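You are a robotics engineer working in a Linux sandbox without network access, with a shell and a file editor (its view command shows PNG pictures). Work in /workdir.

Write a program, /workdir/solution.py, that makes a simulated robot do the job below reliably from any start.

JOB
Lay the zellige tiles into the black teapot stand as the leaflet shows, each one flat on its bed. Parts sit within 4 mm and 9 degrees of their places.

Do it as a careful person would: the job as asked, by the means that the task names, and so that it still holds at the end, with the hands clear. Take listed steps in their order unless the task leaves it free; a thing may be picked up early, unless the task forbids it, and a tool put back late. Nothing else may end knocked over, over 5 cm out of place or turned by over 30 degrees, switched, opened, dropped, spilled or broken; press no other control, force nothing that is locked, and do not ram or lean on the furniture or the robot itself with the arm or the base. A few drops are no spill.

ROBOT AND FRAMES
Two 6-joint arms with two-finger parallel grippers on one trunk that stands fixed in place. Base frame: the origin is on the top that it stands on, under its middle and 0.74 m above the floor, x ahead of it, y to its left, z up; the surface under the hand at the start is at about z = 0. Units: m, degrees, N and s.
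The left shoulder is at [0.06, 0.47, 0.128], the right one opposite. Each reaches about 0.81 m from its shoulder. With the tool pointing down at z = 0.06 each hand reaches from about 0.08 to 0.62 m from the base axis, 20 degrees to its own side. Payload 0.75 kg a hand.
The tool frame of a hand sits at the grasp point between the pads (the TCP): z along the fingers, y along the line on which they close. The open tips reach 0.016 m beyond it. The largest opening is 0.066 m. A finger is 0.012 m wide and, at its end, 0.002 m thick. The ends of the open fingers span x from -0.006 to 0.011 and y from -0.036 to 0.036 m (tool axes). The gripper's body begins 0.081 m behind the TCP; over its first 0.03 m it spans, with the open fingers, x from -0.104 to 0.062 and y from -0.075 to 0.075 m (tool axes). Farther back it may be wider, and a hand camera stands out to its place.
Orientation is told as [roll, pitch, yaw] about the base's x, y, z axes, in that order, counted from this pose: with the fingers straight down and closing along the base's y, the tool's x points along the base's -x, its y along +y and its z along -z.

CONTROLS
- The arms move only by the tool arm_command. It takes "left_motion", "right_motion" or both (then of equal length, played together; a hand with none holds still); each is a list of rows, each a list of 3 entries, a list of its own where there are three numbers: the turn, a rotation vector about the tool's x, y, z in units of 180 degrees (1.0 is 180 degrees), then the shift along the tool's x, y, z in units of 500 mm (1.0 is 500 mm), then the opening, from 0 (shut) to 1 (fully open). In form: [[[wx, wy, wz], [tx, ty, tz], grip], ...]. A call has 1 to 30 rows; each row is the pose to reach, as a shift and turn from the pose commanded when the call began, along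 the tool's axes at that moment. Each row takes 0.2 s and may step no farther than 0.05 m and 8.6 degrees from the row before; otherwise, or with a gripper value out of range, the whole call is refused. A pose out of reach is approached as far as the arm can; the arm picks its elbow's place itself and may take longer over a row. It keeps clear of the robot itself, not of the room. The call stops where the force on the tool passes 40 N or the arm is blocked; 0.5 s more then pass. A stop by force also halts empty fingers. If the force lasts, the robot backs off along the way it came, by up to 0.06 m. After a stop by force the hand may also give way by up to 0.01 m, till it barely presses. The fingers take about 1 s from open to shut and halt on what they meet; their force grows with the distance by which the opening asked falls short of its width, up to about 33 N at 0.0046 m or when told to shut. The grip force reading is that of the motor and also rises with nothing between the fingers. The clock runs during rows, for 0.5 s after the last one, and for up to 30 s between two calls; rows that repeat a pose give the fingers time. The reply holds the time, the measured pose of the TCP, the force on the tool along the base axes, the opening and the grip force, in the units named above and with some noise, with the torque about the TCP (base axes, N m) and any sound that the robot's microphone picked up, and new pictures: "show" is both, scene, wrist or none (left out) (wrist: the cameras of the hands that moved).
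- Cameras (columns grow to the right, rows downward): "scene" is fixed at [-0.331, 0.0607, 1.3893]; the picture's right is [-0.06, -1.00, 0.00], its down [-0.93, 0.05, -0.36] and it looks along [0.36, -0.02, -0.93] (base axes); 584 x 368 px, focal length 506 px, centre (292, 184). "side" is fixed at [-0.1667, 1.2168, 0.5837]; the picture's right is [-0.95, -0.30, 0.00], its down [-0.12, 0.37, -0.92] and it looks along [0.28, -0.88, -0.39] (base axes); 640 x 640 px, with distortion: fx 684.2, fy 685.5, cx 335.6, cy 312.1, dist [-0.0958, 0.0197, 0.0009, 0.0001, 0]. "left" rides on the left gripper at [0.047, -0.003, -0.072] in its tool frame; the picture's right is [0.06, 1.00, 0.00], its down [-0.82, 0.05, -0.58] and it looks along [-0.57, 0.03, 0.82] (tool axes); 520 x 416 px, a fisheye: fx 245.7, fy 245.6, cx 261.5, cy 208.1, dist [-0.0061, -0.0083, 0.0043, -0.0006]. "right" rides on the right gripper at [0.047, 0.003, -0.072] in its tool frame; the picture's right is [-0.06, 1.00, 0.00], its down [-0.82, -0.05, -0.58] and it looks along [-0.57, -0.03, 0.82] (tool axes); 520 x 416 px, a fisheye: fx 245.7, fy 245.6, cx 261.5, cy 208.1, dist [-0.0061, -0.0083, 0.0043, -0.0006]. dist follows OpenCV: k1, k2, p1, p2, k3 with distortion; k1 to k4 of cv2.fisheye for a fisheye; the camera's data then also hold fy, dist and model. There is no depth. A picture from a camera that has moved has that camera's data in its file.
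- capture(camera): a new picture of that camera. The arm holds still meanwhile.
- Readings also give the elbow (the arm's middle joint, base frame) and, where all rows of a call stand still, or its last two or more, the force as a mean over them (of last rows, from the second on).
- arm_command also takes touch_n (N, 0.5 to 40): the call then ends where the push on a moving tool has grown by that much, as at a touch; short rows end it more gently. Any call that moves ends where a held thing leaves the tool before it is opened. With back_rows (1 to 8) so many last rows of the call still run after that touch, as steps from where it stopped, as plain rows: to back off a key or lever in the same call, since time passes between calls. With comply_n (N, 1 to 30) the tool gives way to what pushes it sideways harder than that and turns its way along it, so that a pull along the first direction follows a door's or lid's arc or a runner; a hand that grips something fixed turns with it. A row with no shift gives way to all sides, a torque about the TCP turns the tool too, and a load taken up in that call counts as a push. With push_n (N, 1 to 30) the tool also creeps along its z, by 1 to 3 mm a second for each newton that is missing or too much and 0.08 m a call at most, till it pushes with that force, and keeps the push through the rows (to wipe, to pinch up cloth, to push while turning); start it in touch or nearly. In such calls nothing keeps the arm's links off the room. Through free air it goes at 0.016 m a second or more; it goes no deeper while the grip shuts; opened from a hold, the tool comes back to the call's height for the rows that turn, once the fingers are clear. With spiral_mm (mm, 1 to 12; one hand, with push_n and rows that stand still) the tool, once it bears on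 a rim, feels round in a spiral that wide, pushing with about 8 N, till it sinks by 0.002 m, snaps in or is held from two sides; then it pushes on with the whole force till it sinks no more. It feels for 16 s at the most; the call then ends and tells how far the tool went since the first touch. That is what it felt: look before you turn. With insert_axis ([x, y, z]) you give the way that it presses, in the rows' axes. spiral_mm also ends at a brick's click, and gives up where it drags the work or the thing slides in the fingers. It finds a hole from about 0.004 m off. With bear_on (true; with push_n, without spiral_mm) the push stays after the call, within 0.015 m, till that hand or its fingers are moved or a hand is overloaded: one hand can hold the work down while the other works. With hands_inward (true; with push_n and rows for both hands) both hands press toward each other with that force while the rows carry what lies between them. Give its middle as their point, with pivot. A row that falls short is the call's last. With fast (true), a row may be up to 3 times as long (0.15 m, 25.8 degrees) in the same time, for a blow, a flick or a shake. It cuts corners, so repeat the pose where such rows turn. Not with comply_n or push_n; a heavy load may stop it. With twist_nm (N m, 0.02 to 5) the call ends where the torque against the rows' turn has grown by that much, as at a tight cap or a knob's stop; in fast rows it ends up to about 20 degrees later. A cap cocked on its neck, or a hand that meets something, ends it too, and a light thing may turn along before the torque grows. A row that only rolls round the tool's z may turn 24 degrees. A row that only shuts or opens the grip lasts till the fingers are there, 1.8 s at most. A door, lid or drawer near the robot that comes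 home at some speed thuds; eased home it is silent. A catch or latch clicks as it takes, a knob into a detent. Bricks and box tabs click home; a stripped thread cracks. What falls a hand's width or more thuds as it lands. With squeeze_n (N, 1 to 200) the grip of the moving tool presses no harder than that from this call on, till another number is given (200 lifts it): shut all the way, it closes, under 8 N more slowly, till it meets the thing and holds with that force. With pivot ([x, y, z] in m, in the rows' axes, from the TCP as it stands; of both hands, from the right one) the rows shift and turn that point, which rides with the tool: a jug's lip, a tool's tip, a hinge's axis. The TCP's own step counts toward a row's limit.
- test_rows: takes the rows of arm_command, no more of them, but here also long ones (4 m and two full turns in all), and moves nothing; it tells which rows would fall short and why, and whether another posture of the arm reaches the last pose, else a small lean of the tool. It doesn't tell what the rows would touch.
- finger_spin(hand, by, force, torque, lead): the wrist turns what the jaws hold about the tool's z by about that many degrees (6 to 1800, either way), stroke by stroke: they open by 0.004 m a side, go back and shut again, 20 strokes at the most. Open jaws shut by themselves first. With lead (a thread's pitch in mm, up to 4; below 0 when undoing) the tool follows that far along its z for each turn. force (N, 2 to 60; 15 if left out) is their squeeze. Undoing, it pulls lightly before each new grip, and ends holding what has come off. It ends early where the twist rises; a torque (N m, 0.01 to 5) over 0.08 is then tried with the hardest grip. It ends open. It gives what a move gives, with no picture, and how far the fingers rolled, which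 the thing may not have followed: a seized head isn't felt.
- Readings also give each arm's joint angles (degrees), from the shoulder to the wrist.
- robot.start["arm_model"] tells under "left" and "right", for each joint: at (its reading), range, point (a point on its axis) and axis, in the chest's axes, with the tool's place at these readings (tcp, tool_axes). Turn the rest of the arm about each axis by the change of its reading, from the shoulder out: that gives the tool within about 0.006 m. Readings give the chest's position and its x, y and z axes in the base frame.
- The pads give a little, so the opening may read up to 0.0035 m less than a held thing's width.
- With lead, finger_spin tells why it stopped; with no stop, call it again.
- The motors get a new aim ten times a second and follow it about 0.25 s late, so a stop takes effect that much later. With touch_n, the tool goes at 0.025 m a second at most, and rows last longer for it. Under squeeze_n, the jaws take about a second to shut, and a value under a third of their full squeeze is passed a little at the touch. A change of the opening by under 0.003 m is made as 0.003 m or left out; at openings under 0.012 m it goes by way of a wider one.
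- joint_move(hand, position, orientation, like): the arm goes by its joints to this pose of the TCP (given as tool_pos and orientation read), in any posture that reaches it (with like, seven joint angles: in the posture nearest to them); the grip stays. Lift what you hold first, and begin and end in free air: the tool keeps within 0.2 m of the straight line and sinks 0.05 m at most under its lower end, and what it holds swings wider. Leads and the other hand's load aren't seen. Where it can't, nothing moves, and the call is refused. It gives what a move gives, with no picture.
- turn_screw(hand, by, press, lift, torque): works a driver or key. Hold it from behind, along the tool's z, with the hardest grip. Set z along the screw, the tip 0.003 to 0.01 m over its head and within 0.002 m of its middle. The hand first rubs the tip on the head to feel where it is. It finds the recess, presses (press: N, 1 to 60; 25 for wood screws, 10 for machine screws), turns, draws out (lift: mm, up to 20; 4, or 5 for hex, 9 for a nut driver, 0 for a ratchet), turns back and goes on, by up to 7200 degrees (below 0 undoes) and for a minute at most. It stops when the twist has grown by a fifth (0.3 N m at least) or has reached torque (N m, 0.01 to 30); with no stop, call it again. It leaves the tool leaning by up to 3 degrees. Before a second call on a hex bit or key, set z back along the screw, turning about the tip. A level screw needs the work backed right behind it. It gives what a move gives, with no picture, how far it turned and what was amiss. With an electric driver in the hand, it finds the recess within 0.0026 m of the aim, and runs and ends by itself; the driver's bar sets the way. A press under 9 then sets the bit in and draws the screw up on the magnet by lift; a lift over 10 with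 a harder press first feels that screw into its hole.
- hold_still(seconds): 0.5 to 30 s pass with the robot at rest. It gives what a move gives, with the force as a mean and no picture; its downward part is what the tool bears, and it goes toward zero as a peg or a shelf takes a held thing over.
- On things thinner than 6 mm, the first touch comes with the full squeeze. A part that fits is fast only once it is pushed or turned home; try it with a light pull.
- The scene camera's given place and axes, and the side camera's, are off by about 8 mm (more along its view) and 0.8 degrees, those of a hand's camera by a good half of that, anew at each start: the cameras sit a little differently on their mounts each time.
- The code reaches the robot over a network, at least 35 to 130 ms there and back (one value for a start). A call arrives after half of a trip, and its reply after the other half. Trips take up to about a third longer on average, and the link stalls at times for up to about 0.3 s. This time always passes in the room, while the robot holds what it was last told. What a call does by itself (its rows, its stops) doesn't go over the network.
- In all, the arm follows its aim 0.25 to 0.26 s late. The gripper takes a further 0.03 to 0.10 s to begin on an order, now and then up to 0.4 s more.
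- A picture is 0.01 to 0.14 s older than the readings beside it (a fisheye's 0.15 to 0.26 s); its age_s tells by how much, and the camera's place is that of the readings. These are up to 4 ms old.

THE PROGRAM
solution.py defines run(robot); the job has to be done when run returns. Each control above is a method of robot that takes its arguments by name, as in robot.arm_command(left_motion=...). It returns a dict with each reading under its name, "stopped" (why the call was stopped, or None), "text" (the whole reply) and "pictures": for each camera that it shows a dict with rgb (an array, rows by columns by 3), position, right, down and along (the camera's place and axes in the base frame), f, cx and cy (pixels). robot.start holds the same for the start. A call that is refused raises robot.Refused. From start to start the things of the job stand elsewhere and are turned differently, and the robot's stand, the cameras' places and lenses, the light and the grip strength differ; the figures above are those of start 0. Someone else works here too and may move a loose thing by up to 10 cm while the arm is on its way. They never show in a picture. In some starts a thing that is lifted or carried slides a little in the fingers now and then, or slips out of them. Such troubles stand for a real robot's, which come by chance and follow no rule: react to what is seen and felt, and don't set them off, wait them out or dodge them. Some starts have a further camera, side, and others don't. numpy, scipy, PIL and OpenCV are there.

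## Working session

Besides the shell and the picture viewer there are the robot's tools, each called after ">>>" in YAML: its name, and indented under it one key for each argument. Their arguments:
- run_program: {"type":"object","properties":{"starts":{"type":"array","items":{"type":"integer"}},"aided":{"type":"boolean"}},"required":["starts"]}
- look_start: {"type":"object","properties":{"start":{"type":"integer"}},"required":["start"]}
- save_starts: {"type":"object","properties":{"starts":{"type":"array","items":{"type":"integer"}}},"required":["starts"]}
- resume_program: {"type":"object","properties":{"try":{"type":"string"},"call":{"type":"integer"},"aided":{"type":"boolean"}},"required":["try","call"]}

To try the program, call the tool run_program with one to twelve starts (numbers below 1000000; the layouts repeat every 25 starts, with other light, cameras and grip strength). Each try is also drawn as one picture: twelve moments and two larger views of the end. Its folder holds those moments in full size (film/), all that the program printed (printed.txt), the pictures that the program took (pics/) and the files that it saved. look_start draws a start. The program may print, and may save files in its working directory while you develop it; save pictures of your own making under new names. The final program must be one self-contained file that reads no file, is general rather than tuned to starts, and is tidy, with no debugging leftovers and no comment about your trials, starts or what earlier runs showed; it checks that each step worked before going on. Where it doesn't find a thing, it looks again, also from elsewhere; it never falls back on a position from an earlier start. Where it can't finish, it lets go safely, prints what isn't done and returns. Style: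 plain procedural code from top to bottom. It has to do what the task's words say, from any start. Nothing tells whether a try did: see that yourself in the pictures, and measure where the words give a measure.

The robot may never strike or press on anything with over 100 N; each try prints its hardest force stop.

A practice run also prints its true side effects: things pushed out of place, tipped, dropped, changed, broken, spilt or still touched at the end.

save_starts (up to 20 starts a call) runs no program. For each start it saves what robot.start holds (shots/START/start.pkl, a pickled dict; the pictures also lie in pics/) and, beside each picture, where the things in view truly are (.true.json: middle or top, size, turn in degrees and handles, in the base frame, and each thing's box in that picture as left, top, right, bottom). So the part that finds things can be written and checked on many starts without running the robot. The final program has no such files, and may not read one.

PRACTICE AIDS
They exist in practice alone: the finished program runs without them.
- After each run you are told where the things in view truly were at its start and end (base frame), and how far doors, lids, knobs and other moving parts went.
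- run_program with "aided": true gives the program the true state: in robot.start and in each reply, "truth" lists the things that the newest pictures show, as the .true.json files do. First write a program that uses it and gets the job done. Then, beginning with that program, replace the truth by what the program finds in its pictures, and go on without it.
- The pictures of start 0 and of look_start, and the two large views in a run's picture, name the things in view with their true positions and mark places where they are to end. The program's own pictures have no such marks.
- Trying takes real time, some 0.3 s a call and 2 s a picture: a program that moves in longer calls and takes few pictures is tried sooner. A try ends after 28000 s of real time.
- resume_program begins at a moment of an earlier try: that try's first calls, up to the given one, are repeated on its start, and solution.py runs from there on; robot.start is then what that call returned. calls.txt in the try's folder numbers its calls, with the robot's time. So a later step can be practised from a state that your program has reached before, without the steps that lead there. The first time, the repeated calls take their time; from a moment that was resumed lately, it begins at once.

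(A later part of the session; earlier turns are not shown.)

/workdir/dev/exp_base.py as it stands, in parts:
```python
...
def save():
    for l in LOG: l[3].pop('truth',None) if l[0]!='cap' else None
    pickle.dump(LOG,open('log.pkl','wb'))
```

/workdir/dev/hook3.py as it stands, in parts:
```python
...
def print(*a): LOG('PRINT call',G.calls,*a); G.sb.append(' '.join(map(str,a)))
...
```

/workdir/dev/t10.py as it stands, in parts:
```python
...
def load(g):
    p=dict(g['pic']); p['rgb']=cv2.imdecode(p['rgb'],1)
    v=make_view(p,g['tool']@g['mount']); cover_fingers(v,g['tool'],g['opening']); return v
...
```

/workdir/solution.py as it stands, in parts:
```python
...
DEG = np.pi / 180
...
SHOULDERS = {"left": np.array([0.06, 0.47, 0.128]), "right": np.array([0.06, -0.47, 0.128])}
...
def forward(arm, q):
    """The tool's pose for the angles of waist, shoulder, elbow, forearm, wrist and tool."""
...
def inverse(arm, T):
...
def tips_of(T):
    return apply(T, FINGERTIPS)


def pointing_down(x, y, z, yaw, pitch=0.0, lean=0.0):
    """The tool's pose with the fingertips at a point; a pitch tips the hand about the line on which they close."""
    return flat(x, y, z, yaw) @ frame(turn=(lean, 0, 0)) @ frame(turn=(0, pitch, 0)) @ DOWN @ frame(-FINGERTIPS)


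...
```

```bash
cd /workdir; sed -n 1480,1772p solution.py
```

```text
def stray_grips(kind):
    """Each way to pinch a tile: the point between the pads and the line on which they close, in its frame, and the width.

    With each go its cost, and how far the pads may be askew to the faces that they take.
    """
    grips = []
    for grip, depth in itertools.product(GRIPS[kind] + END_GRIPS[kind], np.linspace(3, 13, 5) * MM):
        yaw, width, along, _ = grip
        terms = (3, 0) if grip in END_GRIPS[kind] else (0, 15 * DEG)
        for shift in (-6 * MM, 0, 7 * MM) if grip in PETAL_GRIPS else (0,):
            grips.append(((along + shift, 0, -depth), (-np.sin(yaw), np.cos(yaw), 0), width, *terms))
    for x, y, side in itertools.product(np.arange(-3, 4) * 6 * MM, np.arange(-3, 4) * 5 * MM, (1, -1)):
        if cv2.pointPolygonTest(np.float32(OUTLINE[kind]), (x, y), True) > 3 * MM:
            grips.append(((x, y, -THICK / 2), (0, 0, side), THICK, 3 * (abs(x) > 12 * MM) + 12 * (kind != "star"), 15 * DEG))
    return grips


def room_map(world, centre):
    """Tells how far points near a centre are from the table, the stand and the known tiles."""
    ground = relief(world, centre)
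    rooms = distance_transform_edt(np.arange(60) * MM > ground.heights.T[..., None] + 0.5 * MM, MM)
    return lambda points: map_coordinates(rooms, (points - (*ground.corner, 0)).T / MM, order=1, mode="nearest")


def righting_cost(kind, in_tile):
    """How much work is left once a tile that is held like this has been set down."""
    cost = np.interp(slant_of(in_tile) / DEG, (20, 55, 90, 110, 145, 170), (0, 4, 16, 28, 28, 50))
    if slant_of(in_tile) > 95 * DEG and kind != "star":
        # It will be set on edge, where it only stands if it is on a long side.
        cost += 20 * abs(in_tile[0, 2]) / np.hypot(*in_tile[:2, 2] + 1e-9)
    return cost


def plan_fetch(world, stray):
    """The grip that keeps the fingers clear of all else and lets the hand set the tile down most nearly flat."""
    room_at, options = room_map(world, stray.pose[:3, 3]), []
    for point, line, width, grip_cost, most_skew in stray_grips(stray.kind):
        line, off_centre = stray.pose[:3, :3] @ line, np.linalg.norm(np.add(point, (0, 0, THICK / 2)))
        yaw, lean = np.arctan2(-line[0], line[1]), np.arcsin(np.clip(line[2], -1, 1))
        for pitch, skew in itertools.product(np.arange(-42, 37, 6) * DEG, {0, np.clip(lean, -most_skew, most_skew)}):
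            if abs(lean - skew) > 50 * DEG:
                continue
            goal, square = (pointing_down(*apply(stray.pose, point), yaw, pitch, angle) @ frame((0, 0, 2 * MM))
                            for angle in (lean - skew, lean))
            in_tile = inv(stray.pose) @ square
            cost = grip_cost + 250 * off_centre + righting_cost(stray.kind, in_tile)
            cost += 2 * abs(pitch) + 4 * abs(lean) + 6 * abs(skew)
            for margin, extra in ((FINGER_ROOM, 0), (4.5 * MM, 2.5)):
                opening = min(width + 2 * margin, FULL_OPENING)
                room = room_at(apply(goal, np.concatenate([finger_points(w) for w in np.linspace(width, opening, 3)]))).min()
                if room > 1.5 * MM:
                    total = cost + extra + 16 * max(0, 1 - room / (5 * MM))
                    options.append(SimpleNamespace(cost=total, goal=goal, in_tile=in_tile, width=width, opening=opening))
    best = None
    for option, arm in itertools.product(sorted(options, key=lambda option: option.cost), world.arms):
        if best is None or option.cost < best.cost:
            cost = option.cost + strain(world, arm, option.goal, option.width)
            if cost < (best.cost if best else np.inf):
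                best = SimpleNamespace(**{**vars(option), "cost": cost, "arm": arm})
    return best


def fetch(world, kind, job):
    """Takes a fallen tile, however it lies, and sets it down in the open."""
    arm, goal = job.arm, job.goal
    call_up(world, arm, SEARCH_Z)
    world.task, arm.grip = (arm, goal), job.opening / FULL_OPENING
    before = goal @ frame((0, 0, -22 * MM))
    travel(world, arm, shifted(before, z=max(CRUISE_Z - tips_of(before)[2], 18 * MM)))
    if not can_reach(arm, [before, goal]):
        raise Setback(f"the {arm.name} hand cannot get at the {kind} tile")
    settle(arm, before, 2.5 * MM, 2.5 * MM)
    settle(arm, goal @ frame((0, 0, -9 * MM)), 1.8 * MM, 2 * MM, 6)
    settle(arm, goal, 1.5 * MM, 1 * MM, 6)
    set_opening(arm, 0)
    if abs(arm.opening - job.width) > 7 * MM:
        raise Setback(f"the fingers did not close on the {kind} tile")
    arm.load = SimpleNamespace(kind=kind, width=arm.opening + 1.5 * MM, pose=inv(job.in_tile))
    rise(arm, max(CRUISE_Z, tips_of(goal)[2] + 30 * MM))
    put_down(world, arm)


def drag(world, kind, pose, end, top=None):
    """The shut fingers press on a tile and draw it along until they are over a place, where its top is to be at a height."""
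    start = apply(pose, (0, 0, 0 if tilt_of(pose) < 65 * DEG else -THICK / 2))[:2]
    points = apply(pose, surface(kind, 2 * MM)[0])
    height = points[np.linalg.norm(points[:, :2] - start, axis=1) < 4 * MM, 2].max()
    options = [(arm, pointing_down(*start, height, yaw_of(pose) + k * np.pi / 2)) for arm in world.arms for k in range(4)]
    arm, touch = min(options, key=lambda option: strain(world, *option, 0))
    if strain(world, arm, touch, 0) == np.inf:
        raise Setback(f"the {kind} tile lies where no hand can get at it")
    world.failed.append((arm, touch))
    call_up(world, arm, SEARCH_Z)
    travel(world, arm, shifted(touch, z=HOVER))
    set_opening(arm, 0)
    settle(arm, shifted(touch, z=points[:, 2].max() - height + 3 * MM), 1.2 * MM, 2 * MM)
    for share in (0, 0, 0.5, 1, 1):
        nudge(arm, shifted(touch, *share * (end - start), share * ((top or height) - height) - 2.5 * MM))
    rise(arm)


def way_out(world, spot):
    """The direction away from the nearest of the things on the table."""
    things = [(world.stand[:2, 3], STAND_RADIUS)] + [(tile.pose[:2, 3], 20 * MM) for tile in world.loose]
    middle, _ = min(things, key=lambda thing: np.linalg.norm(spot - thing[0]) - thing[1])
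    return (spot - middle) / np.linalg.norm(spot - middle)


def failures_near(world, spot):
    return sum(np.linalg.norm(tips_of(pose)[:2] - spot) < 20 * MM for _, pose in world.failed)


def look_round(world, kind, spot):
    """Pictures of a place from above and from four sides, or fewer if the missing tile turns up flat on the table."""
    arm, views = nearest_arm(world, spot), []
    call_up(world, arm, SEARCH_Z)
    goals = [safely(world, arm, pointing_down(*spot, 0.16, bearing_of(arm, spot) + turn * DEG)) for turn in (0, -100)]
    goals += [facing(world, arm, spot, SEARCH_Z, turn * DEG) for turn in (-135, -45, 45, 135)]
    for view in views_from(world, arm, goals):
        for tile in note_tiles(world, view):
            # A tile that the fingers keep missing only seems to lie flat.
            if tile.kind == kind and failures_near(world, tile.pose[:2, 3]) >= 2:
                forget(world, tile)
        if unaccounted(world, kind) <= 0:
            break
        fit = fit_stand(view, list(world.laid.values()), world.stand, [3 * MM] * 3 + [0.7 * DEG] * 3, (6, 4, 2.5, 1.5))
        if fit.share > 0.45 and fit.count > 150:
            view.pose = world.stand @ inv(fit.pose) @ view.pose
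        views.append(view)
    return views


def set_right(world, views, stray):
    """Counts a tile as laid, presses it home, fetches it or drags it out of a tight spot, according to how it lies."""
    kind, pose, spot = stray.kind, stray.pose, stray.pose[:2, 3]
    slot = min(free_slots(world, kind), key=lambda slot: gap(world.stand @ slot_pose(slot), pose))
    place = world.stand @ slot_pose(slot)
    error = inv(place) @ pose
    off = np.linalg.norm(apply(error, (0, 0, -THICK / 2)) + (0, 0, THICK / 2))
    in_slot = off < 12 * MM and tilt_of(error) < 100 * DEG and abs(wrap(yaw_of(error), SYMMETRY[kind])) < 20 * DEG
    by_edges = error_in_slot(world, views, kind, slot, lenient=True) if in_slot and tilt_of(error) < 15 * DEG else None
    pose = pose if by_edges is None else place @ by_edges
    if is_seated(kind, inv(place) @ pose):
        world.laid[slot] = (kind, slot_pose(slot))
        return
    world.handled_at[kind] = spot
    world.doubtful = world.doubtful or gap(pose, world.stand) < STAND_RADIUS + 40 * MM
    job = plan_fetch(world, stray)
    failures = failures_near(world, spot)
    if in_slot and (job is None or kind == "white" and failures < 2):
        # A tile that leans is drawn past its place, uphill, so that it rolls back on to its foot.
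        uphill = -pose[:2, 2] / max(np.hypot(*pose[:2, 2]), 0.3) * np.interp(tilt_of(pose) / DEG, (45, 90), (4 * MM, 12 * MM))
        drag(world, kind, pose, place[:2, 3] + uphill + polar(min(failures, 3) * MM, 2.4 * failures), TOP_Z)
    elif job:
        fetch(world, kind, job)
    else:
        drag(world, kind, pose, spot + 25 * MM * way_out(world, spot))


def rescue(world, kind, spot, follow=True):
    """Looks for a missing tile round a place and deals with it; tells whether it was found."""
    views = look_round(world, kind, spot)
    if unaccounted(world, kind) <= 0 or not views:
        return unaccounted(world, kind) <= 0
    on_stand = [from_stand(view, world.stand) for view in views]
    seated = [slot for slot in free_slots(world, kind) if is_seated(kind, error_in_slot(world, on_stand, kind, slot))]
    if seated:
        world.laid.update({slot: (kind, slot_pose(slot)) for slot in seated})
        world.handled_at[kind] = spot
        return True
    evidences = [weigh(world, view, kind, spot, 0.22, MM) for view in views]
    strays = [fit_stray(world, evidences, kind, place) for place in itertools.islice(suspects(world, evidences, spot, 0.12), 3)]
    stray = max(strays, key=lambda stray: max(stray.score, 0) * stray.share * may_lie_at(world, stray.pose[:3, 3]))
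    if stray.score < 3e-4 or stray.share < (0.05 if stray.score > 6e-4 else 0.3) or not may_lie_at(world, stray.pose[:3, 3]):
        return False
    if follow and np.linalg.norm(stray.pose[:2, 3] - spot) > 45 * MM:
        return rescue(world, kind, stray.pose[:2, 3], False)
    set_right(world, on_stand, stray)
    return True


def search(world, kind):
    """Looks for a missing tile round the place where it was last handled, then all over the table."""
    if kind in world.handled_at and rescue(world, kind, world.handled_at.pop(kind)):
        return
    views = survey(world)
    if unaccounted(world, kind) > 0 and views:
        places = suspects(world, [weigh(world, view, kind, (0.25, 0), 0.8, 2 * MM) for view in views], (0.25, 0), 0.7)
        if not any(rescue(world, kind, place[:2]) for place in itertools.islice(places, 3)):
            print(f"A {kind} tile cannot be found for now.")
            world.elusive.add(kind)


# ---------------------------------------------------------------- the job

# How long the robot goes on trying without laying a further tile, in seconds, and how many steps it takes at most.
PATIENCE, MOST_STEPS = 1000, 400


def recover(world, arm):
    """After a setback: lifts the hand, finds the stand anew if the hand was near it, and sets down what it holds."""
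    spot = tips_of(tool_pose(arm))[:2]
    play(arm, [arm.aim] * 2)
    if arm.load and arm.opening < 5 * MM:
        world.handled_at[arm.load.kind], arm.load = spot, None
    if not arm.load:
        set_opening(arm, max(arm.opening + 8 * MM, 20 * MM))
    with contextlib.suppress(Setback):
        rise(arm, 0.08)
    jump(arm, joints_for(arm, safely(world, arm, pointing_down(*spot, 0.1, yaw_of(tool_pose(arm) @ DOWN)))))
    if np.linalg.norm(spot - world.stand[:2, 3]) < STAND_RADIUS + 40 * MM:
        world.doubtful = True
        stand_views(world, arm, 1)
    if arm.load:
        put_down(world, arm)


def advance(world, kind):
    """Brings one tile of the kind to its slot or nearer to it."""
    job = plan(world, kind)
    if job is None:
        world.loose = [tile for tile in world.loose if tile.kind != kind]
        world.elusive.discard(kind)
    elif take(world, job):
        (lay if job.direct else put_down)(world, job.arm)


def next_step(world):
    """Accounts for every tile first, then checks the mosaic if it is in doubt, and only then lays on."""
    missing = [kind for kind in missing_kinds(world) if kind not in world.elusive]
    if not world.ready:
        set_up(world)
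    elif world.troubled:
        for arm in world.arms:
            if arm.load or gap(tool_pose(arm), resting_pose(arm)) > 30 * MM:
                recover(world, arm)
        world.troubled = False
    elif missing:
        search(world, missing[-1])
    elif world.doubtful:
        inspect(world)
    else:
        advance(world, next(kind for kind in SLOTS if free_slots(world, kind)))


def leave(world, arm):
    """Lowers a tile that the hand still holds on to whatever lies below, lets go, and takes the hand away."""
    if arm.load:
        corners, ground = apply(tool_pose(arm) @ arm.load.pose, corners_of(arm.load.kind)), relief(world, tips_of(tool_pose(arm)))
        with contextlib.suppress(Setback):
            nudge(arm, shifted(tool_pose(arm), z=np.max(ground.heights[map_cells(ground, corners)]) - corners[:, 2].min()))
        let_go(arm, RELEASE_ROOM)
    if world.ready:
        send_to_rest(world, arm)


def run(robot):
    world = SimpleNamespace(
        robot=robot,
        arms=[make_arm(robot, name) for name in SHOULDERS],
        laid={},          # kind and pose of the seated tiles, by slot
        loose=[],         # the tiles known to lie flat on the table
        task=None,        # the arm at work and the pose that it is after
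        failed=[],        # the tasks that went wrong
        handled_at={},    # where each kind was last handled
        elusive=set(),    # the kinds that were sought in vain
        ready=False,      # the stand and the arms' errors are known
        troubled=False,   # the hands have to recover from a setback
        doubtful=False)   # the mosaic has to be inspected
    record, deadline = 0, PATIENCE
    for _ in range(MOST_STEPS):
        world.task = None
        try:
            next_step(world)
        except (Setback, robot.Refused) as setback:
            print(f"Setback: {setback}.")
            world.troubled = True
            if world.task:
                world.failed.append(world.task)
        left = {kind: len(free_slots(world, kind)) for kind in SLOTS if free_slots(world, kind)}
        time = max(arm.reply["time"] for arm in world.arms)
        if len(world.laid) > record:
            record, deadline = len(world.laid), time + PATIENCE
        if time > deadline or not (left or world.doubtful):
            break
    for arm in world.arms:
        with contextlib.suppress(Setback, robot.Refused):
            leave(world, arm)
    if left:
        print("Not done; tiles that are not laid:", ", ".join(f"{count} {kind}" for kind, count in left.items()))
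    else:
        print("All tiles are laid, but the last check did not succeed." if world.doubtful else "All tiles are laid and seated.")
```

```bash
cd /workdir; cat dev/hook.py; echo ------; cat dev/hook3.py | tail -50; echo -----; cat dev/mk.sh; cat dev/ed1.py; cat dev/hook2.py | tail -40
```

```text
# ======== dev hooks
import pickle,time,traceback,io,builtins
np.set_printoptions(precision=1,suppress=True,linewidth=200)
G=SimpleNamespace(log=[],pics=[],world=None,n=0,calls=0,truth=None,sb=[])
def LOG(*a): G.log.append(' '.join(str(x) for x in a))
def print(*a): LOG('PRINT call',G.calls,*a); G.sb.append(' '.join(map(str,a)))
def tw(T): return twist_of(T)*[1000,1000,1000,1/DEG,1/DEG,1/DEG]
def _wrap(name,post=None,pre=None):
    f=globals()[name]
    def g(*a,**k):
        if pre: pre(*a,**k)
        o=f(*a,**k)
        if post: post(o,*a,**k)
        return o
    globals()[name]=g
def _look(v,arm):
    p=dict(arm.reply['pictures'][arm.name]); p['rgb']=cv2.imencode('.png',np.asarray(p['rgb'],np.uint8))[1]
    w=G.world; v.idx=len(G.pics); v.pose0=v.pose; G.truth=arm.reply.get('truth')
    G.pics.append(dict(pic=p,tool=tool_pose(arm),mount=arm.mount,opening=arm.opening,arm=arm.name,truth=arm.reply.get('truth'),time=arm.reply['time'],fits=[],call=G.calls,
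        laid=dict(w.laid) if w else {},stand=w.stand if w else None,leaflet=w.leaflet if w else None,load=(arm.load.kind,arm.load.pose) if arm.load else None))
    LOG(f'  pic {v.idx} call {G.calls} t={arm.reply["time"]:.0f} {arm.name} tips',tips_of(tool_pose(arm))*1000,'open',round(arm.opening*1000,1))
_wrap('look',_look)
class Spy:
    def __init__(s,r): s.r=r; s.start=r.start; s.Refused=r.Refused
    def __getattr__(s,n):
        def f(**k):
            o=getattr(s.r,n)(**k); G.calls+=1
            if o.get('stopped'): LOG('  STOP call',G.calls,o['stopped'],'|',{k:v for k,v in o.items() if 'tool_pos' in k or 'grip_w' in k})
            for key,v in o.items():
                if any(x in key for x in ('sound','heard','microphone','short','reach')) and (n!='test_rows' or 'short' in key): LOG('  NOTE call',G.calls,key,str(v)[:140])
            return o
        return f
_wrap('fit_offsets',lambda o,w,s:LOG('   offsets miss',np.array(o)) if len(s)>9 else None)
def _su(o,w): G.world=w; LOG('setup',[a.offsets/DEG for a in w.arms],tw(w.stand),tw(w.leaflet))
_wrap('set_up',_su)
_fp=fit_pose
def fit_pose(views,edges_at,pose,*a,**k):
    o=_fp(views,edges_at,pose,*a,**k); G.last=o
    for view in views:
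        if G.world is not None and hasattr(view,'idx'):
            e=moved_edges(view.pose0@inv(view.pose)@o.pose,edges_at(o.pose,apply(inv(o.pose),view.pose[:3,3])))[:,:3].astype(np.float32)
            F=G.pics[view.idx]['fits']; F.append(((o.pose,o.share,o.count),e))
    return o
_wrap('survey',lambda o,w,*a:LOG('survey',{k:sum(t.kind==k for t in w.loose) for k in OUTLINE}))
_wrap('plan',lambda j,w,k:LOG('PLAN',k,None if j is None else f'{j.arm.name} cost {j.cost:.1f} {j.tile.pose[:3,3]*1000} yaw {yaw_of(j.tile.pose)/DEG:.0f} w {j.width*1000:.0f} pitch {180-tilt_of(j.upright)/DEG:.0f} lean {np.linalg.norm(turn_of(inv(j.upright)@j.in_tile))/DEG:.0f} direct {j.direct} room {room_from_robot(j.tile.pose@j.in_tile,min(j.width+.015,.066))*1000:.0f}'))
_wrap('take',lambda o,w,j:LOG(' take',o,tw(j.arm.load.pose@j.upright) if o else '',round(j.arm.opening*1000,1)))
def _h0(v,arm): G.h=arm.load.pose
def _h1(o,v,arm):
    f=[x for x in G.pics[v.idx]['fits'] if np.allclose(x[0][0],tool_pose(arm)@arm.load.pose)][0]; n=len(G.pics[v.idx]['fits']); G.pics[v.idx]['fits']=[f]
    LOG('   held d',tw(frame(-FINGERTIPS)@arm.load.pose@inv(G.h)@frame(FINGERTIPS)),f'{f[0][1]:.2f} n{n}','tile',(tool_pose(arm)@arm.load.pose)[:3,3]*1000)
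_wrap('see_held',_h1,_h0)
_wrap('see_stand',lambda o,w,v,e,s:LOG('   stand d',tw(inv(e)@o),round(G.last.share,2),round(G.last.count)))
_wrap('look_at_stand',lambda o,w,*a:LOG('   look_at_stand',tw(w.stand),round(G.last.share,2),round(G.last.count)))
_wrap('best_stopover',lambda o,*a:LOG(' stopover',None if o is None else (tips_of(o)*1000,round(slant_of(o)/DEG),round(tilt_of(o@a[1].load.pose)/DEG))))
_wrap('recover',None,lambda w,a:LOG('RECOVER',a.name,'opening',a.opening))
_wrap('drag',None,lambda w,k,p,e,t=None:LOG('PRESS','home' if t else 'out',(e-p[:2,3])*1000))
_wrap('inspect',lambda o,w:LOG('INSPECTED',len(w.laid),truth_errors(G.truth) if G.truth else ''))
_st=settle
def settle(arm,goal,across,up,*a):
    c=G.calls; o=_st(arm,goal,across,up,*a); LOG('    settle z',round(tips_of(goal)[2]*1000,1),is_near(tool_pose(arm),goal,1.7*across,1.7*up),G.calls-c,o*[1000,1000,1000,1/DEG,1/DEG,1/DEG],'F',arm.reply[arm.name+'_force']); return o
def truth_errors(tr,only=None):
    st=[t for t in tr if 'stand' in t['name']]
    if not st: return
    S=flat(*st[0]['centre'][:2],0,yaw_of(G.world.stand)+wrap(st[0]['yaw']*DEG-yaw_of(G.world.stand),EIGHTH)); out=[]
    for t in tr:
        if 'tile' not in t['name']: continue
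        P=inv(S)@flat(*t['centre'],t['yaw']*DEG)
        if np.hypot(*P[:2,3])>0.12: continue
        k={'star':'star','peta':'blue','diam':'white'}[t['name'][:4]]
        sl=min(SLOTS[k]+(SLOTS['green'] if k=='blue' else []),key=lambda s:gap(slot_pose(s),P)); E=inv(slot_pose(sl))@P
        if only is None or only==sl: out.append(f"{t['name'][0]}({E[0,3]*1000:.1f},{E[1,3]*1000:.1f},{wrap(yaw_of(E),SYMMETRY[k])/DEG:.0f}d,z{t['centre'][2]*1000:.0f},t{t['tilt']})")
    return ' '.join(out)
_wrap('error_in_slot',lambda o,w,vs,kind,slot,*a,**k:LOG(' SEATED',len(vs),is_seated(kind,o),kind,round(slot[1]/DEG),tw(inv(slot_pose(slot))@G.last.pose),f'{G.last.share:.2f} {G.last.count:.0f}',truth_errors(G.truth,slot) if G.truth else ''))
_wrap('search',None,lambda w,k:LOG('SEARCH',k,w.handled_at.get(k)))
_wrap('rescue',lambda o,*a:LOG(' rescue ->',o),lambda w,k,s,*a:LOG(' rescue',k,np.array(s)*1000))
def near_truth(c):
    T=[t for g in G.pics[-6:] for t in (g['truth'] or []) if 'tile' in t['name']]
    if not T: return ''
    st=[t for g in G.pics[-6:] for t in g['truth'] if 'stand' in t['name']]
    off=np.r_[np.array(st[-1]['centre'][:2])-G.world.stand[:2,3],0] if st else 0
    t=min(T[::-1],key=lambda t:np.linalg.norm(t['centre']-off-c)); return f"truth {t['name'][:4]} err {(c+off-t['centre'])*1000} tilt {t['tilt']}"
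def _fs(o,w,ev,kind,place):
    c=apply(o.pose,(0,0,-THICK/2)); LOG('   stray',kind,c*1000,f'r {gap(frame(c),G.world.stand)*1000:.0f} tilt {tilt_of(o.pose)/DEG:.0f} score {o.score*1e6:.0f} share {o.share:.2f}',near_truth(c) if o.share>.3 else '')
    w=G.world; G.pics[-1].setdefault('strays',[]).append(dict(kind=kind,pose=o.pose,share=o.share,n=len(ev),place=place,loose=[(t.kind,t.pose) for t in w.loose]))
_wrap('fit_stray',_fs)
_wrap('plan_fetch',lambda j,w,s:(LOG('FETCH',None if j is None else f'{j.arm.name} cost {j.cost:.1f} w {j.width*1000:.0f} open {j.opening*1000:.0f} tool {slant_of(j.goal)/DEG:.0f} slant {slant_of(j.in_tile)/DEG:.0f} at {tips_of(j.in_tile)*1000}'),G.pics[-1].update(fetch=(s.kind,s.pose))))
_wrap('put_down',None,lambda w,a:LOG(' put_down opening',round(a.opening*1000,1)))
_pl=play
def play(arm,aims,**k):
    try: return _pl(arm,aims,**k)
    except Setback: LOG('  PLAYFAIL q-aim',(arm.q-aims[-1])/DEG,'q',arm.q/DEG,len(aims),arm.reply['text'][:100].replace('\n',' ')); raise
_run=run
def run(robot):
    t0=time.process_time()
    try: _run(Spy(robot))
    except BaseException: LOG(traceback.format_exc()); builtins.print(traceback.format_exc()[-400:])
    finally:
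        open('log.txt','w').write('\n'.join(G.log)+'\n'); pickle.dump(G.pics,open('pics.pkl','wb'))
        builtins.print('laid',len(G.world.laid) if G.world else None,'cpu',round(time.process_time()-t0),'setbacks',len(G.sb))
------
    return ' '.join(out)
_wrap('error_in_slot',lambda o,w,vs,kind,slot,*a,**k:LOG(' SEATED',len(vs),is_seated(kind,o),kind,round(slot[1]/DEG),tw(inv(slot_pose(slot))@G.last.pose),f'{G.last.share:.2f} {G.last.count:.0f}',truth_errors(G.truth,slot) if G.truth else ''))
_wrap('search',None,lambda w,k:LOG('SEARCH',k,w.handled_at.get(k)))
_wrap('rescue',lambda o,*a:LOG(' rescue ->',o),lambda w,k,s,*a:LOG(' rescue',k,np.array(s)*1000))
def near_truth(c):
    T=[t for g in G.pics[-6:] for t in (g['truth'] or []) if 'tile' in t['name']]
    if not T: return ''
    st=[t for g in G.pics[-6:] for t in g['truth'] if 'stand' in t['name']]
    off=np.r_[np.array(st[-1]['centre'][:2])-G.world.stand[:2,3],0] if st else 0
    t=min(T[::-1],key=lambda t:np.linalg.norm(t['centre']-off-c)); return f"truth {t['name'][:4]} err {(c+off-t['centre'])*1000} tilt {t['tilt']}"
def _fs(o,w,ev,kind,place):
    c=apply(o.pose,(0,0,-THICK/2)); LOG('   stray',kind,c*1000,f'r {gap(frame(c),G.world.stand)*1000:.0f} tilt {tilt_of(o.pose)/DEG:.0f} score {o.score*1e6:.0f} share {o.share:.2f}',near_truth(c) if o.share>.3 else '')
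    w=G.world; G.pics[-1].setdefault('strays',[]).append(dict(kind=kind,pose=o.pose,share=o.share,n=len(ev),place=place,loose=[(t.kind,t.pose) for t in w.loose]))
_wrap('fit_stray',_fs)
_wrap('plan_fetch',lambda j,w,s:(LOG('FETCH',None if j is None else f'{j.arm.name} cost {j.cost:.1f} w {j.width*1000:.0f} open {j.opening*1000:.0f} tool {slant_of(j.goal)/DEG:.0f} slant {slant_of(j.in_tile)/DEG:.0f} at {tips_of(j.in_tile)*1000}'),G.pics[-1].update(fetch=(s.kind,s.pose))))
_wrap('put_down',None,lambda w,a:LOG(' put_down opening',round(a.opening*1000,1)))
_pl=play
def play(arm,aims,**k):
    try: return _pl(arm,aims,**k)
    except Setback: LOG('  PLAYFAIL q-aim',(arm.q-aims[-1])/DEG,'q',arm.q/DEG,len(aims),arm.reply['text'][:100].replace('\n',' ')); raise
_run=run
def run(robot):
    t0=time.process_time()
    try: _run(Spy(robot))
    except BaseException: LOG(traceback.format_exc()); builtins.print(traceback.format_exc()[-400:])
    finally:
        open('log.txt','w').write('\n'.join(G.log)+'\n'); pickle.dump(G.pics,open('pics.pkl','wb'))
        builtins.print('laid',len(G.world.laid) if G.world else None,'cpu',round(time.process_time()-t0),'setbacks',len(G.sb))

# ======== dev: nudge log
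G.nud=[]; G.inlay=None
_nu=nudge
def nudge(arm,goal):
    r=dict(q0=arm.q,aim0=arm.aim,rising=arm.lag_rising.copy(),falling=arm.lag_falling.copy(),T0=tool_pose(arm),goal=goal,arm=arm.name,offsets=arm.offsets,call=G.calls,settle=G.sid,lay=G.inlay,stand=G.world.stand if G.world and hasattr(G.world,'stand') else None)
    far=np.linalg.norm(pose_error(tool_pose(arm),goal)[:3])>15*MM
    r['want']=joints_for(arm,goal) if far else fine_joints(arm,goal)
    _nu(arm,goal); r.update(q1=arm.q,aim1=arm.aim,T1=tool_pose(arm)); G.nud.append(r)
G.sid=0
_st2=settle
def settle(*a):
    G.sid+=1; return _st2(*a)
_lay=lay
def lay(world,arm):
    G.inlay=(arm.load.kind,G.sid)
    try: return _lay(world,arm)
    finally: G.inlay=None
_run2=run
def run(robot):
    try: _run2(robot)
    finally: pickle.dump(G.nud,open('nud.pkl','wb'))
-----
cd /workdir/dev; cat p[0-9]_*.py $1 > ../solution.py
import re
def sub(f,a,b,n=1):
    s=open(f).read(); assert s.count(a)>=1,(f,a); assert n==0 or s.count(a)==n,(f,a,s.count(a)); open(f,'w').write(s.replace(a,b))
def cut(f,a,b,new):
    s=open(f).read(); i=s.index(a); j=len(s) if b is None else s.index(b,i); open(f,'w').write(s[:i]+new+s[j:])
    off=np.r_[np.array(st[-1]['centre'][:2])-G.world.stand[:2,3],0] if st else 0
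    t=min(T[::-1],key=lambda t:np.linalg.norm(t['centre']-off-c)); return f"truth {t['name'][:4]} err {(c+off-t['centre'])*1000} tilt {t['tilt']}"
def _fs(o,w,ev,kind,place):
    c=apply(o.pose,(0,0,-THICK/2)); LOG('   stray',kind,c*1000,f'r {gap(frame(c),G.world.stand)*1000:.0f} tilt {tilt_of(o.pose)/DEG:.0f} score {o.score*1e6:.0f} share {o.share:.2f}',near_truth(c) if o.share>.3 else '')
    w=G.world; G.pics[-1].setdefault('strays',[]).append(dict(kind=kind,pose=o.pose,share=o.share,n=len(ev),place=place,loose=[(t.kind,t.pose) for t in w.loose]))
_wrap('fit_stray',_fs)
_wrap('plan_fetch',lambda j,w,s:(LOG('FETCH',None if j is None else f'{j.arm.name} cost {j.cost:.1f} w {j.width*1000:.0f} open {j.opening*1000:.0f} tool {slant_of(j.goal)/DEG:.0f} slant {slant_of(j.in_tile)/DEG:.0f} at {tips_of(j.in_tile)*1000}'),G.pics[-1].update(fetch=(s.kind,s.pose))))
_wrap('put_down',None,lambda w,a:LOG(' put_down opening',round(a.opening*1000,1)))
_pl=play
def play(arm,aims,**k):
    try: return _pl(arm,aims,**k)
    except Setback: LOG('  PLAYFAIL q-aim',(arm.q-aims[-1])/DEG,'q',arm.q/DEG,len(aims),arm.reply['text'][:100].replace('\n',' ')); raise
_run=run
def run(robot):
    t0=time.process_time()
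    try: _run(Spy(robot))
    except BaseException: LOG(traceback.format_exc()); builtins.print(traceback.format_exc()[-400:])
    finally:
        open('log.txt','w').write('\n'.join(G.log)+'\n'); pickle.dump(G.pics,open('pics.pkl','wb'))
        builtins.print('laid',len(G.world.laid) if G.world else None,'cpu',round(time.process_time()-t0),'setbacks',len(G.sb))

# ======== dev: injected shifts
G.rng=None; G.off=None; G.last_dropped=-1; G.drops=0
_lay=lay
def lay(world,arm):
    if G.rng is None: G.rng=np.random.default_rng(int(abs(world.robot.start['left_tool_pos'][0]*1e4+world.robot.start['right_tool_pos'][1]*1e5)))
    rng,load=G.rng,arm.load; G.off=None
    if G.last_dropped<len(world.laid) and rng.random()<{'star':.5,'blue':.25,'green':.25,'white':.4}[load.kind] and G.drops<6:
        G.drops+=1; G.last_dropped=len(world.laid)
        _,slot,turn=best_slot(world,arm,load.kind,inv(load.pose),load.width)
        a=rng.random()*6.28 if load.kind=='star' else np.pi+rng.uniform(-1,1)*(1.2 if load.kind=='blue' else .6)
        d=polar(rng.uniform(4.2,5.5)*MM,a); LOG('INJECT',load.kind,d*1000)
        G.off=inv(flat(0,0,0,turn))@inv(flat(*d,0,0))@flat(0,0,0,turn)
    try: return _lay(world,arm)
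    finally: G.off=None
_sh=see_held
def see_held(view,arm):
    _sh(view,arm)
    if G.off is not None: arm.load.pose=arm.load.pose@G.off
PATIENCE=600
```

```bash
cd /workdir; python - <<'E'
from PIL import Image, ImageDraw
import glob
fs=sorted(glob.glob('runs/035_start168/pics/*.png'))
fs=[f for f in fs if 10<=int(f.split('/')[-1][:3])<=75]
W=Image.new('RGB',(4*390,4*312))
for i,f in enumerate(fs[:16]):
    im=Image.open(f).convert('RGB'); im.thumbnail((390,312)); ImageDraw.Draw(im).text((4,4),f.split('/')[-1],fill=(255,255,0))
    W.paste(im,((i%4)*390,(i//4)*312))
W.save('dev/v.png')
E
```

```text
(no output)
```

View /workdir/dev/v.png

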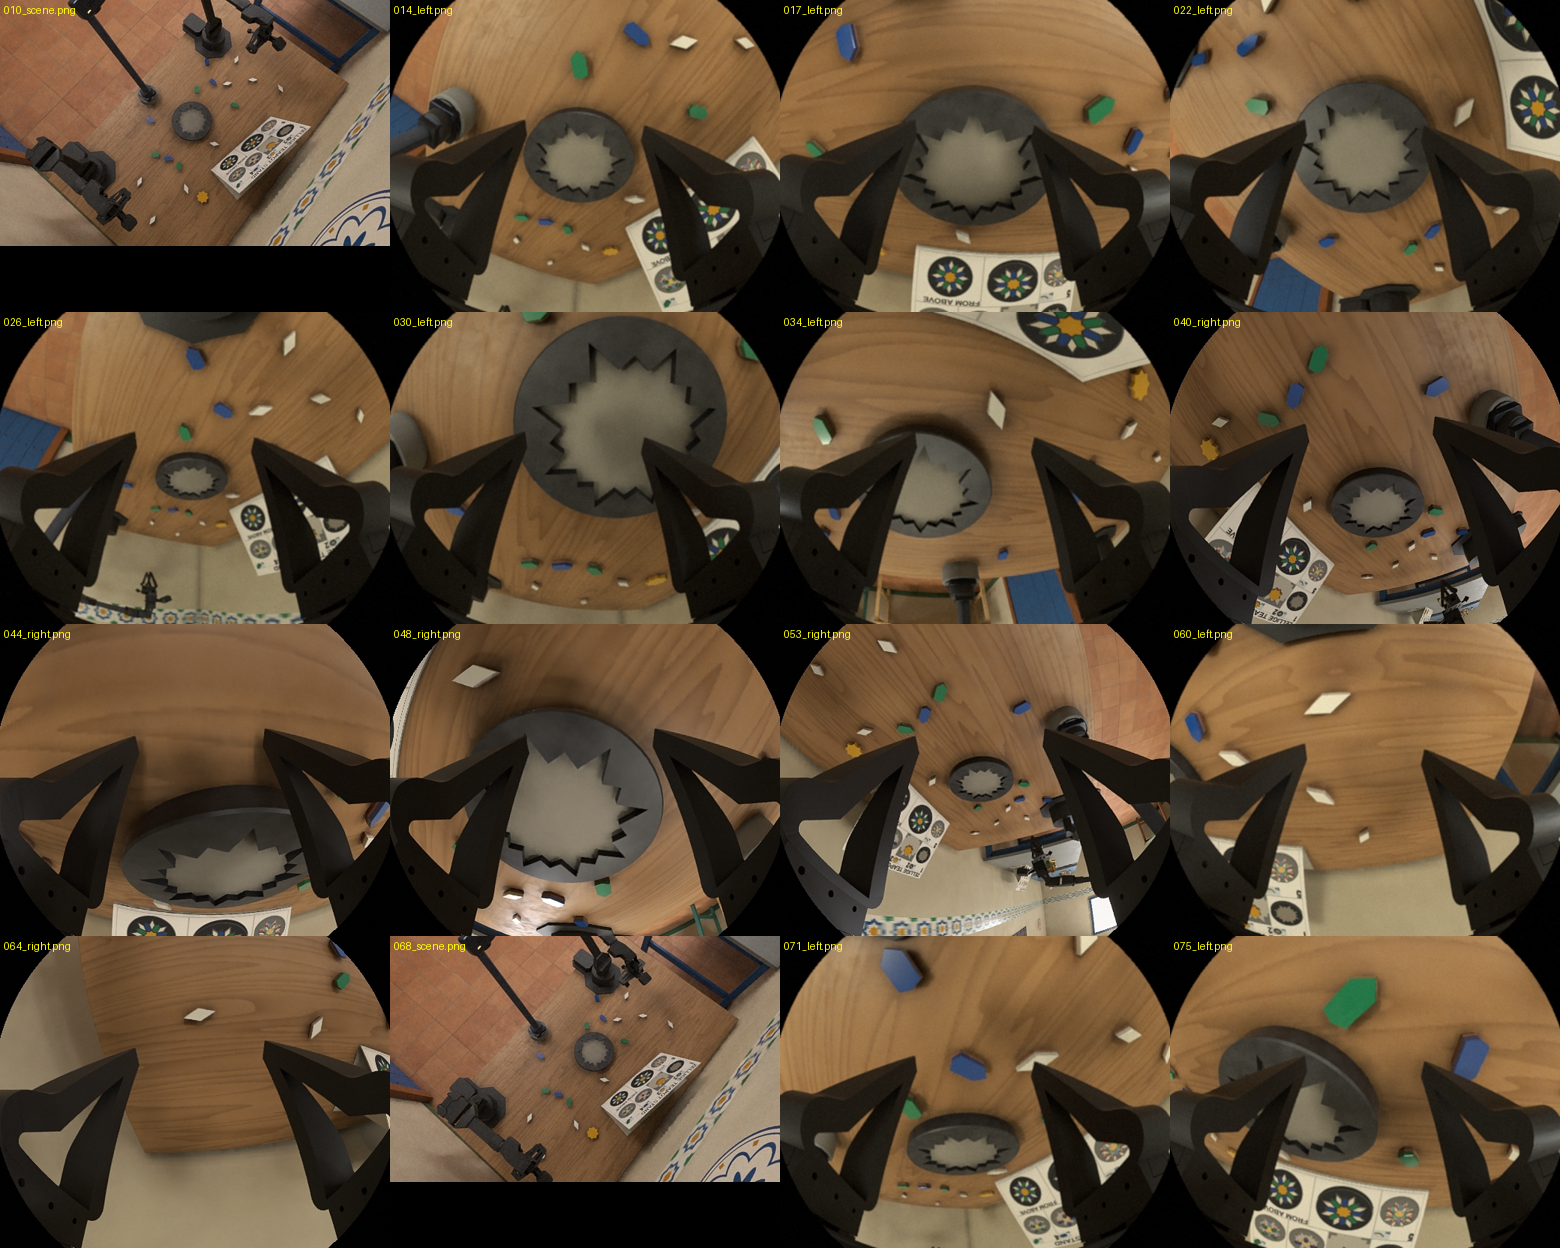

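```bash
cd /workdir/dev; cat > t36.py <<'E'
import sys,pickle,glob,re
sys.path.insert(0,'/workdir')
from solution import *
np.set_printoptions(precision=1,suppress=True,linewidth=200)
P=pickle.load(open('../runs/035_start168/pics.pkl','rb'))
for i,g in enumerate(P[:26]):
    st=[t for t in g['truth'] if 'stand' in t['name']]
    print(i,g['arm'],st and (st[0]['centre'],st[0]['yaw']))
O=[]
for f in sorted(glob.glob('../runs/*/log.txt')):
    for l in open(f):
        if l.startswith('setup'):
            a=re.findall(r'array\(\[([^\]]*)\]\)',l)
            if len(a)==2 and int(f.split('/')[2][:3])>=12: O+= [[float(x) for x in s.split(',')] for s in a]
O=np.array(O); print(len(O)); print('sd',O.std(0),'max',np.abs(O).max(0))
arm=SimpleNamespace(shoulder=SHOULDERS['left'])
D=[]
for o in O:
    q=inverse(arm,pointing_down(0.28,0,0.08,-1.1))
    D.append((tips_of(forward(arm,q+o*DEG))-tips_of(forward(arm,q)))*1000)
D=np.array(D); print('tip shift sd',D.std(0),'max',np.abs(D).max(0), np.linalg.norm(D,axis=1).max())
M=[]
for f in sorted(glob.glob('../runs/*/log.txt')):
    if int(f.split('/')[2][:3])<12: continue
    m=[l for l in open(f) if 'offsets miss' in l]
    if m:
        v=[max(float(x) for x in re.findall(r'[\d.]+',l)) for l in m]
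        M.append((max(v),f.split('/')[2],len(m)))
print(sorted(M)[-15:]); print(np.median([m[0] for m in M]),len(M))
E
python t36.py
```

```text
0 left ([0.268, 0.041, 0.013], 89.0)
1 right ([0.268, 0.041, 0.013], 89.0)
2 left ([0.268, 0.041, 0.013], 89.0)
3 left ([0.268, 0.041, 0.013], 89.0)
4 left ([0.268, 0.041, 0.013], 89.0)
5 left ([0.268, 0.041, 0.013], 89.0)
6 left ([0.294, 0.102, 0.013], 89.0)
7 left ([0.294, 0.102, 0.013], 89.0)
8 right ([0.294, 0.102, 0.013], 89.0)
9 right ([0.294, 0.102, 0.013], 89.0)
10 right ([0.297, 0.104, 0.013], 89.0)
11 right ([0.297, 0.104, 0.013], 89.0)
12 left ([0.297, 0.104, 0.013], 89.0)
13 right ([0.297, 0.104, 0.013], 89.0)
14 left ([0.297, 0.104, 0.013], 89.0)
15 left ([0.297, 0.104, 0.013], 89.0)
16 left ([0.297, 0.104, 0.013], 89.0)
17 left ([0.297, 0.104, 0.013], 89.0)
18 left ([0.297, 0.104, 0.013], 89.0)
19 left ([0.297, 0.104, 0.013], 89.0)
20 right ([0.297, 0.104, 0.013], 89.0)
21 right ([0.297, 0.104, 0.013], 89.0)
22 right ([0.297, 0.104, 0.013], 89.0)
23 right ([0.297, 0.104, 0.013], 89.0)
24 right ([0.297, 0.104, 0.013], 89.0)
25 right ([0.297, 0.104, 0.013], 89.0)
212
sd [1.  0.3 0.5 2.2 1.4 2.2] max [2.  0.8 1.9 5.9 3.  5.2]
tip shift sd [5.2 5.5 1.9] max [15.6 15.4  7.3] 15.692321408895124
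[(0.7, '023_start31', 3), (0.7, '027_start31', 3), (0.7, '029_start101', 3), (0.7, '029_start104', 3), (0.7, '032_start132', 3), (0.7, '033_start134', 3), (1.0, '030_start117', 3), (1.1, '024_start52', 3), (1.2, '023_start27', 3), (1.2, '027_start52', 3), (1.2, '032_start127', 3), (1.3, '021_start27', 3), (1.3, '029_start102', 3), (30.4, '020_start9', 8), (48.5, '026_start38', 4)]
0.5 96
```

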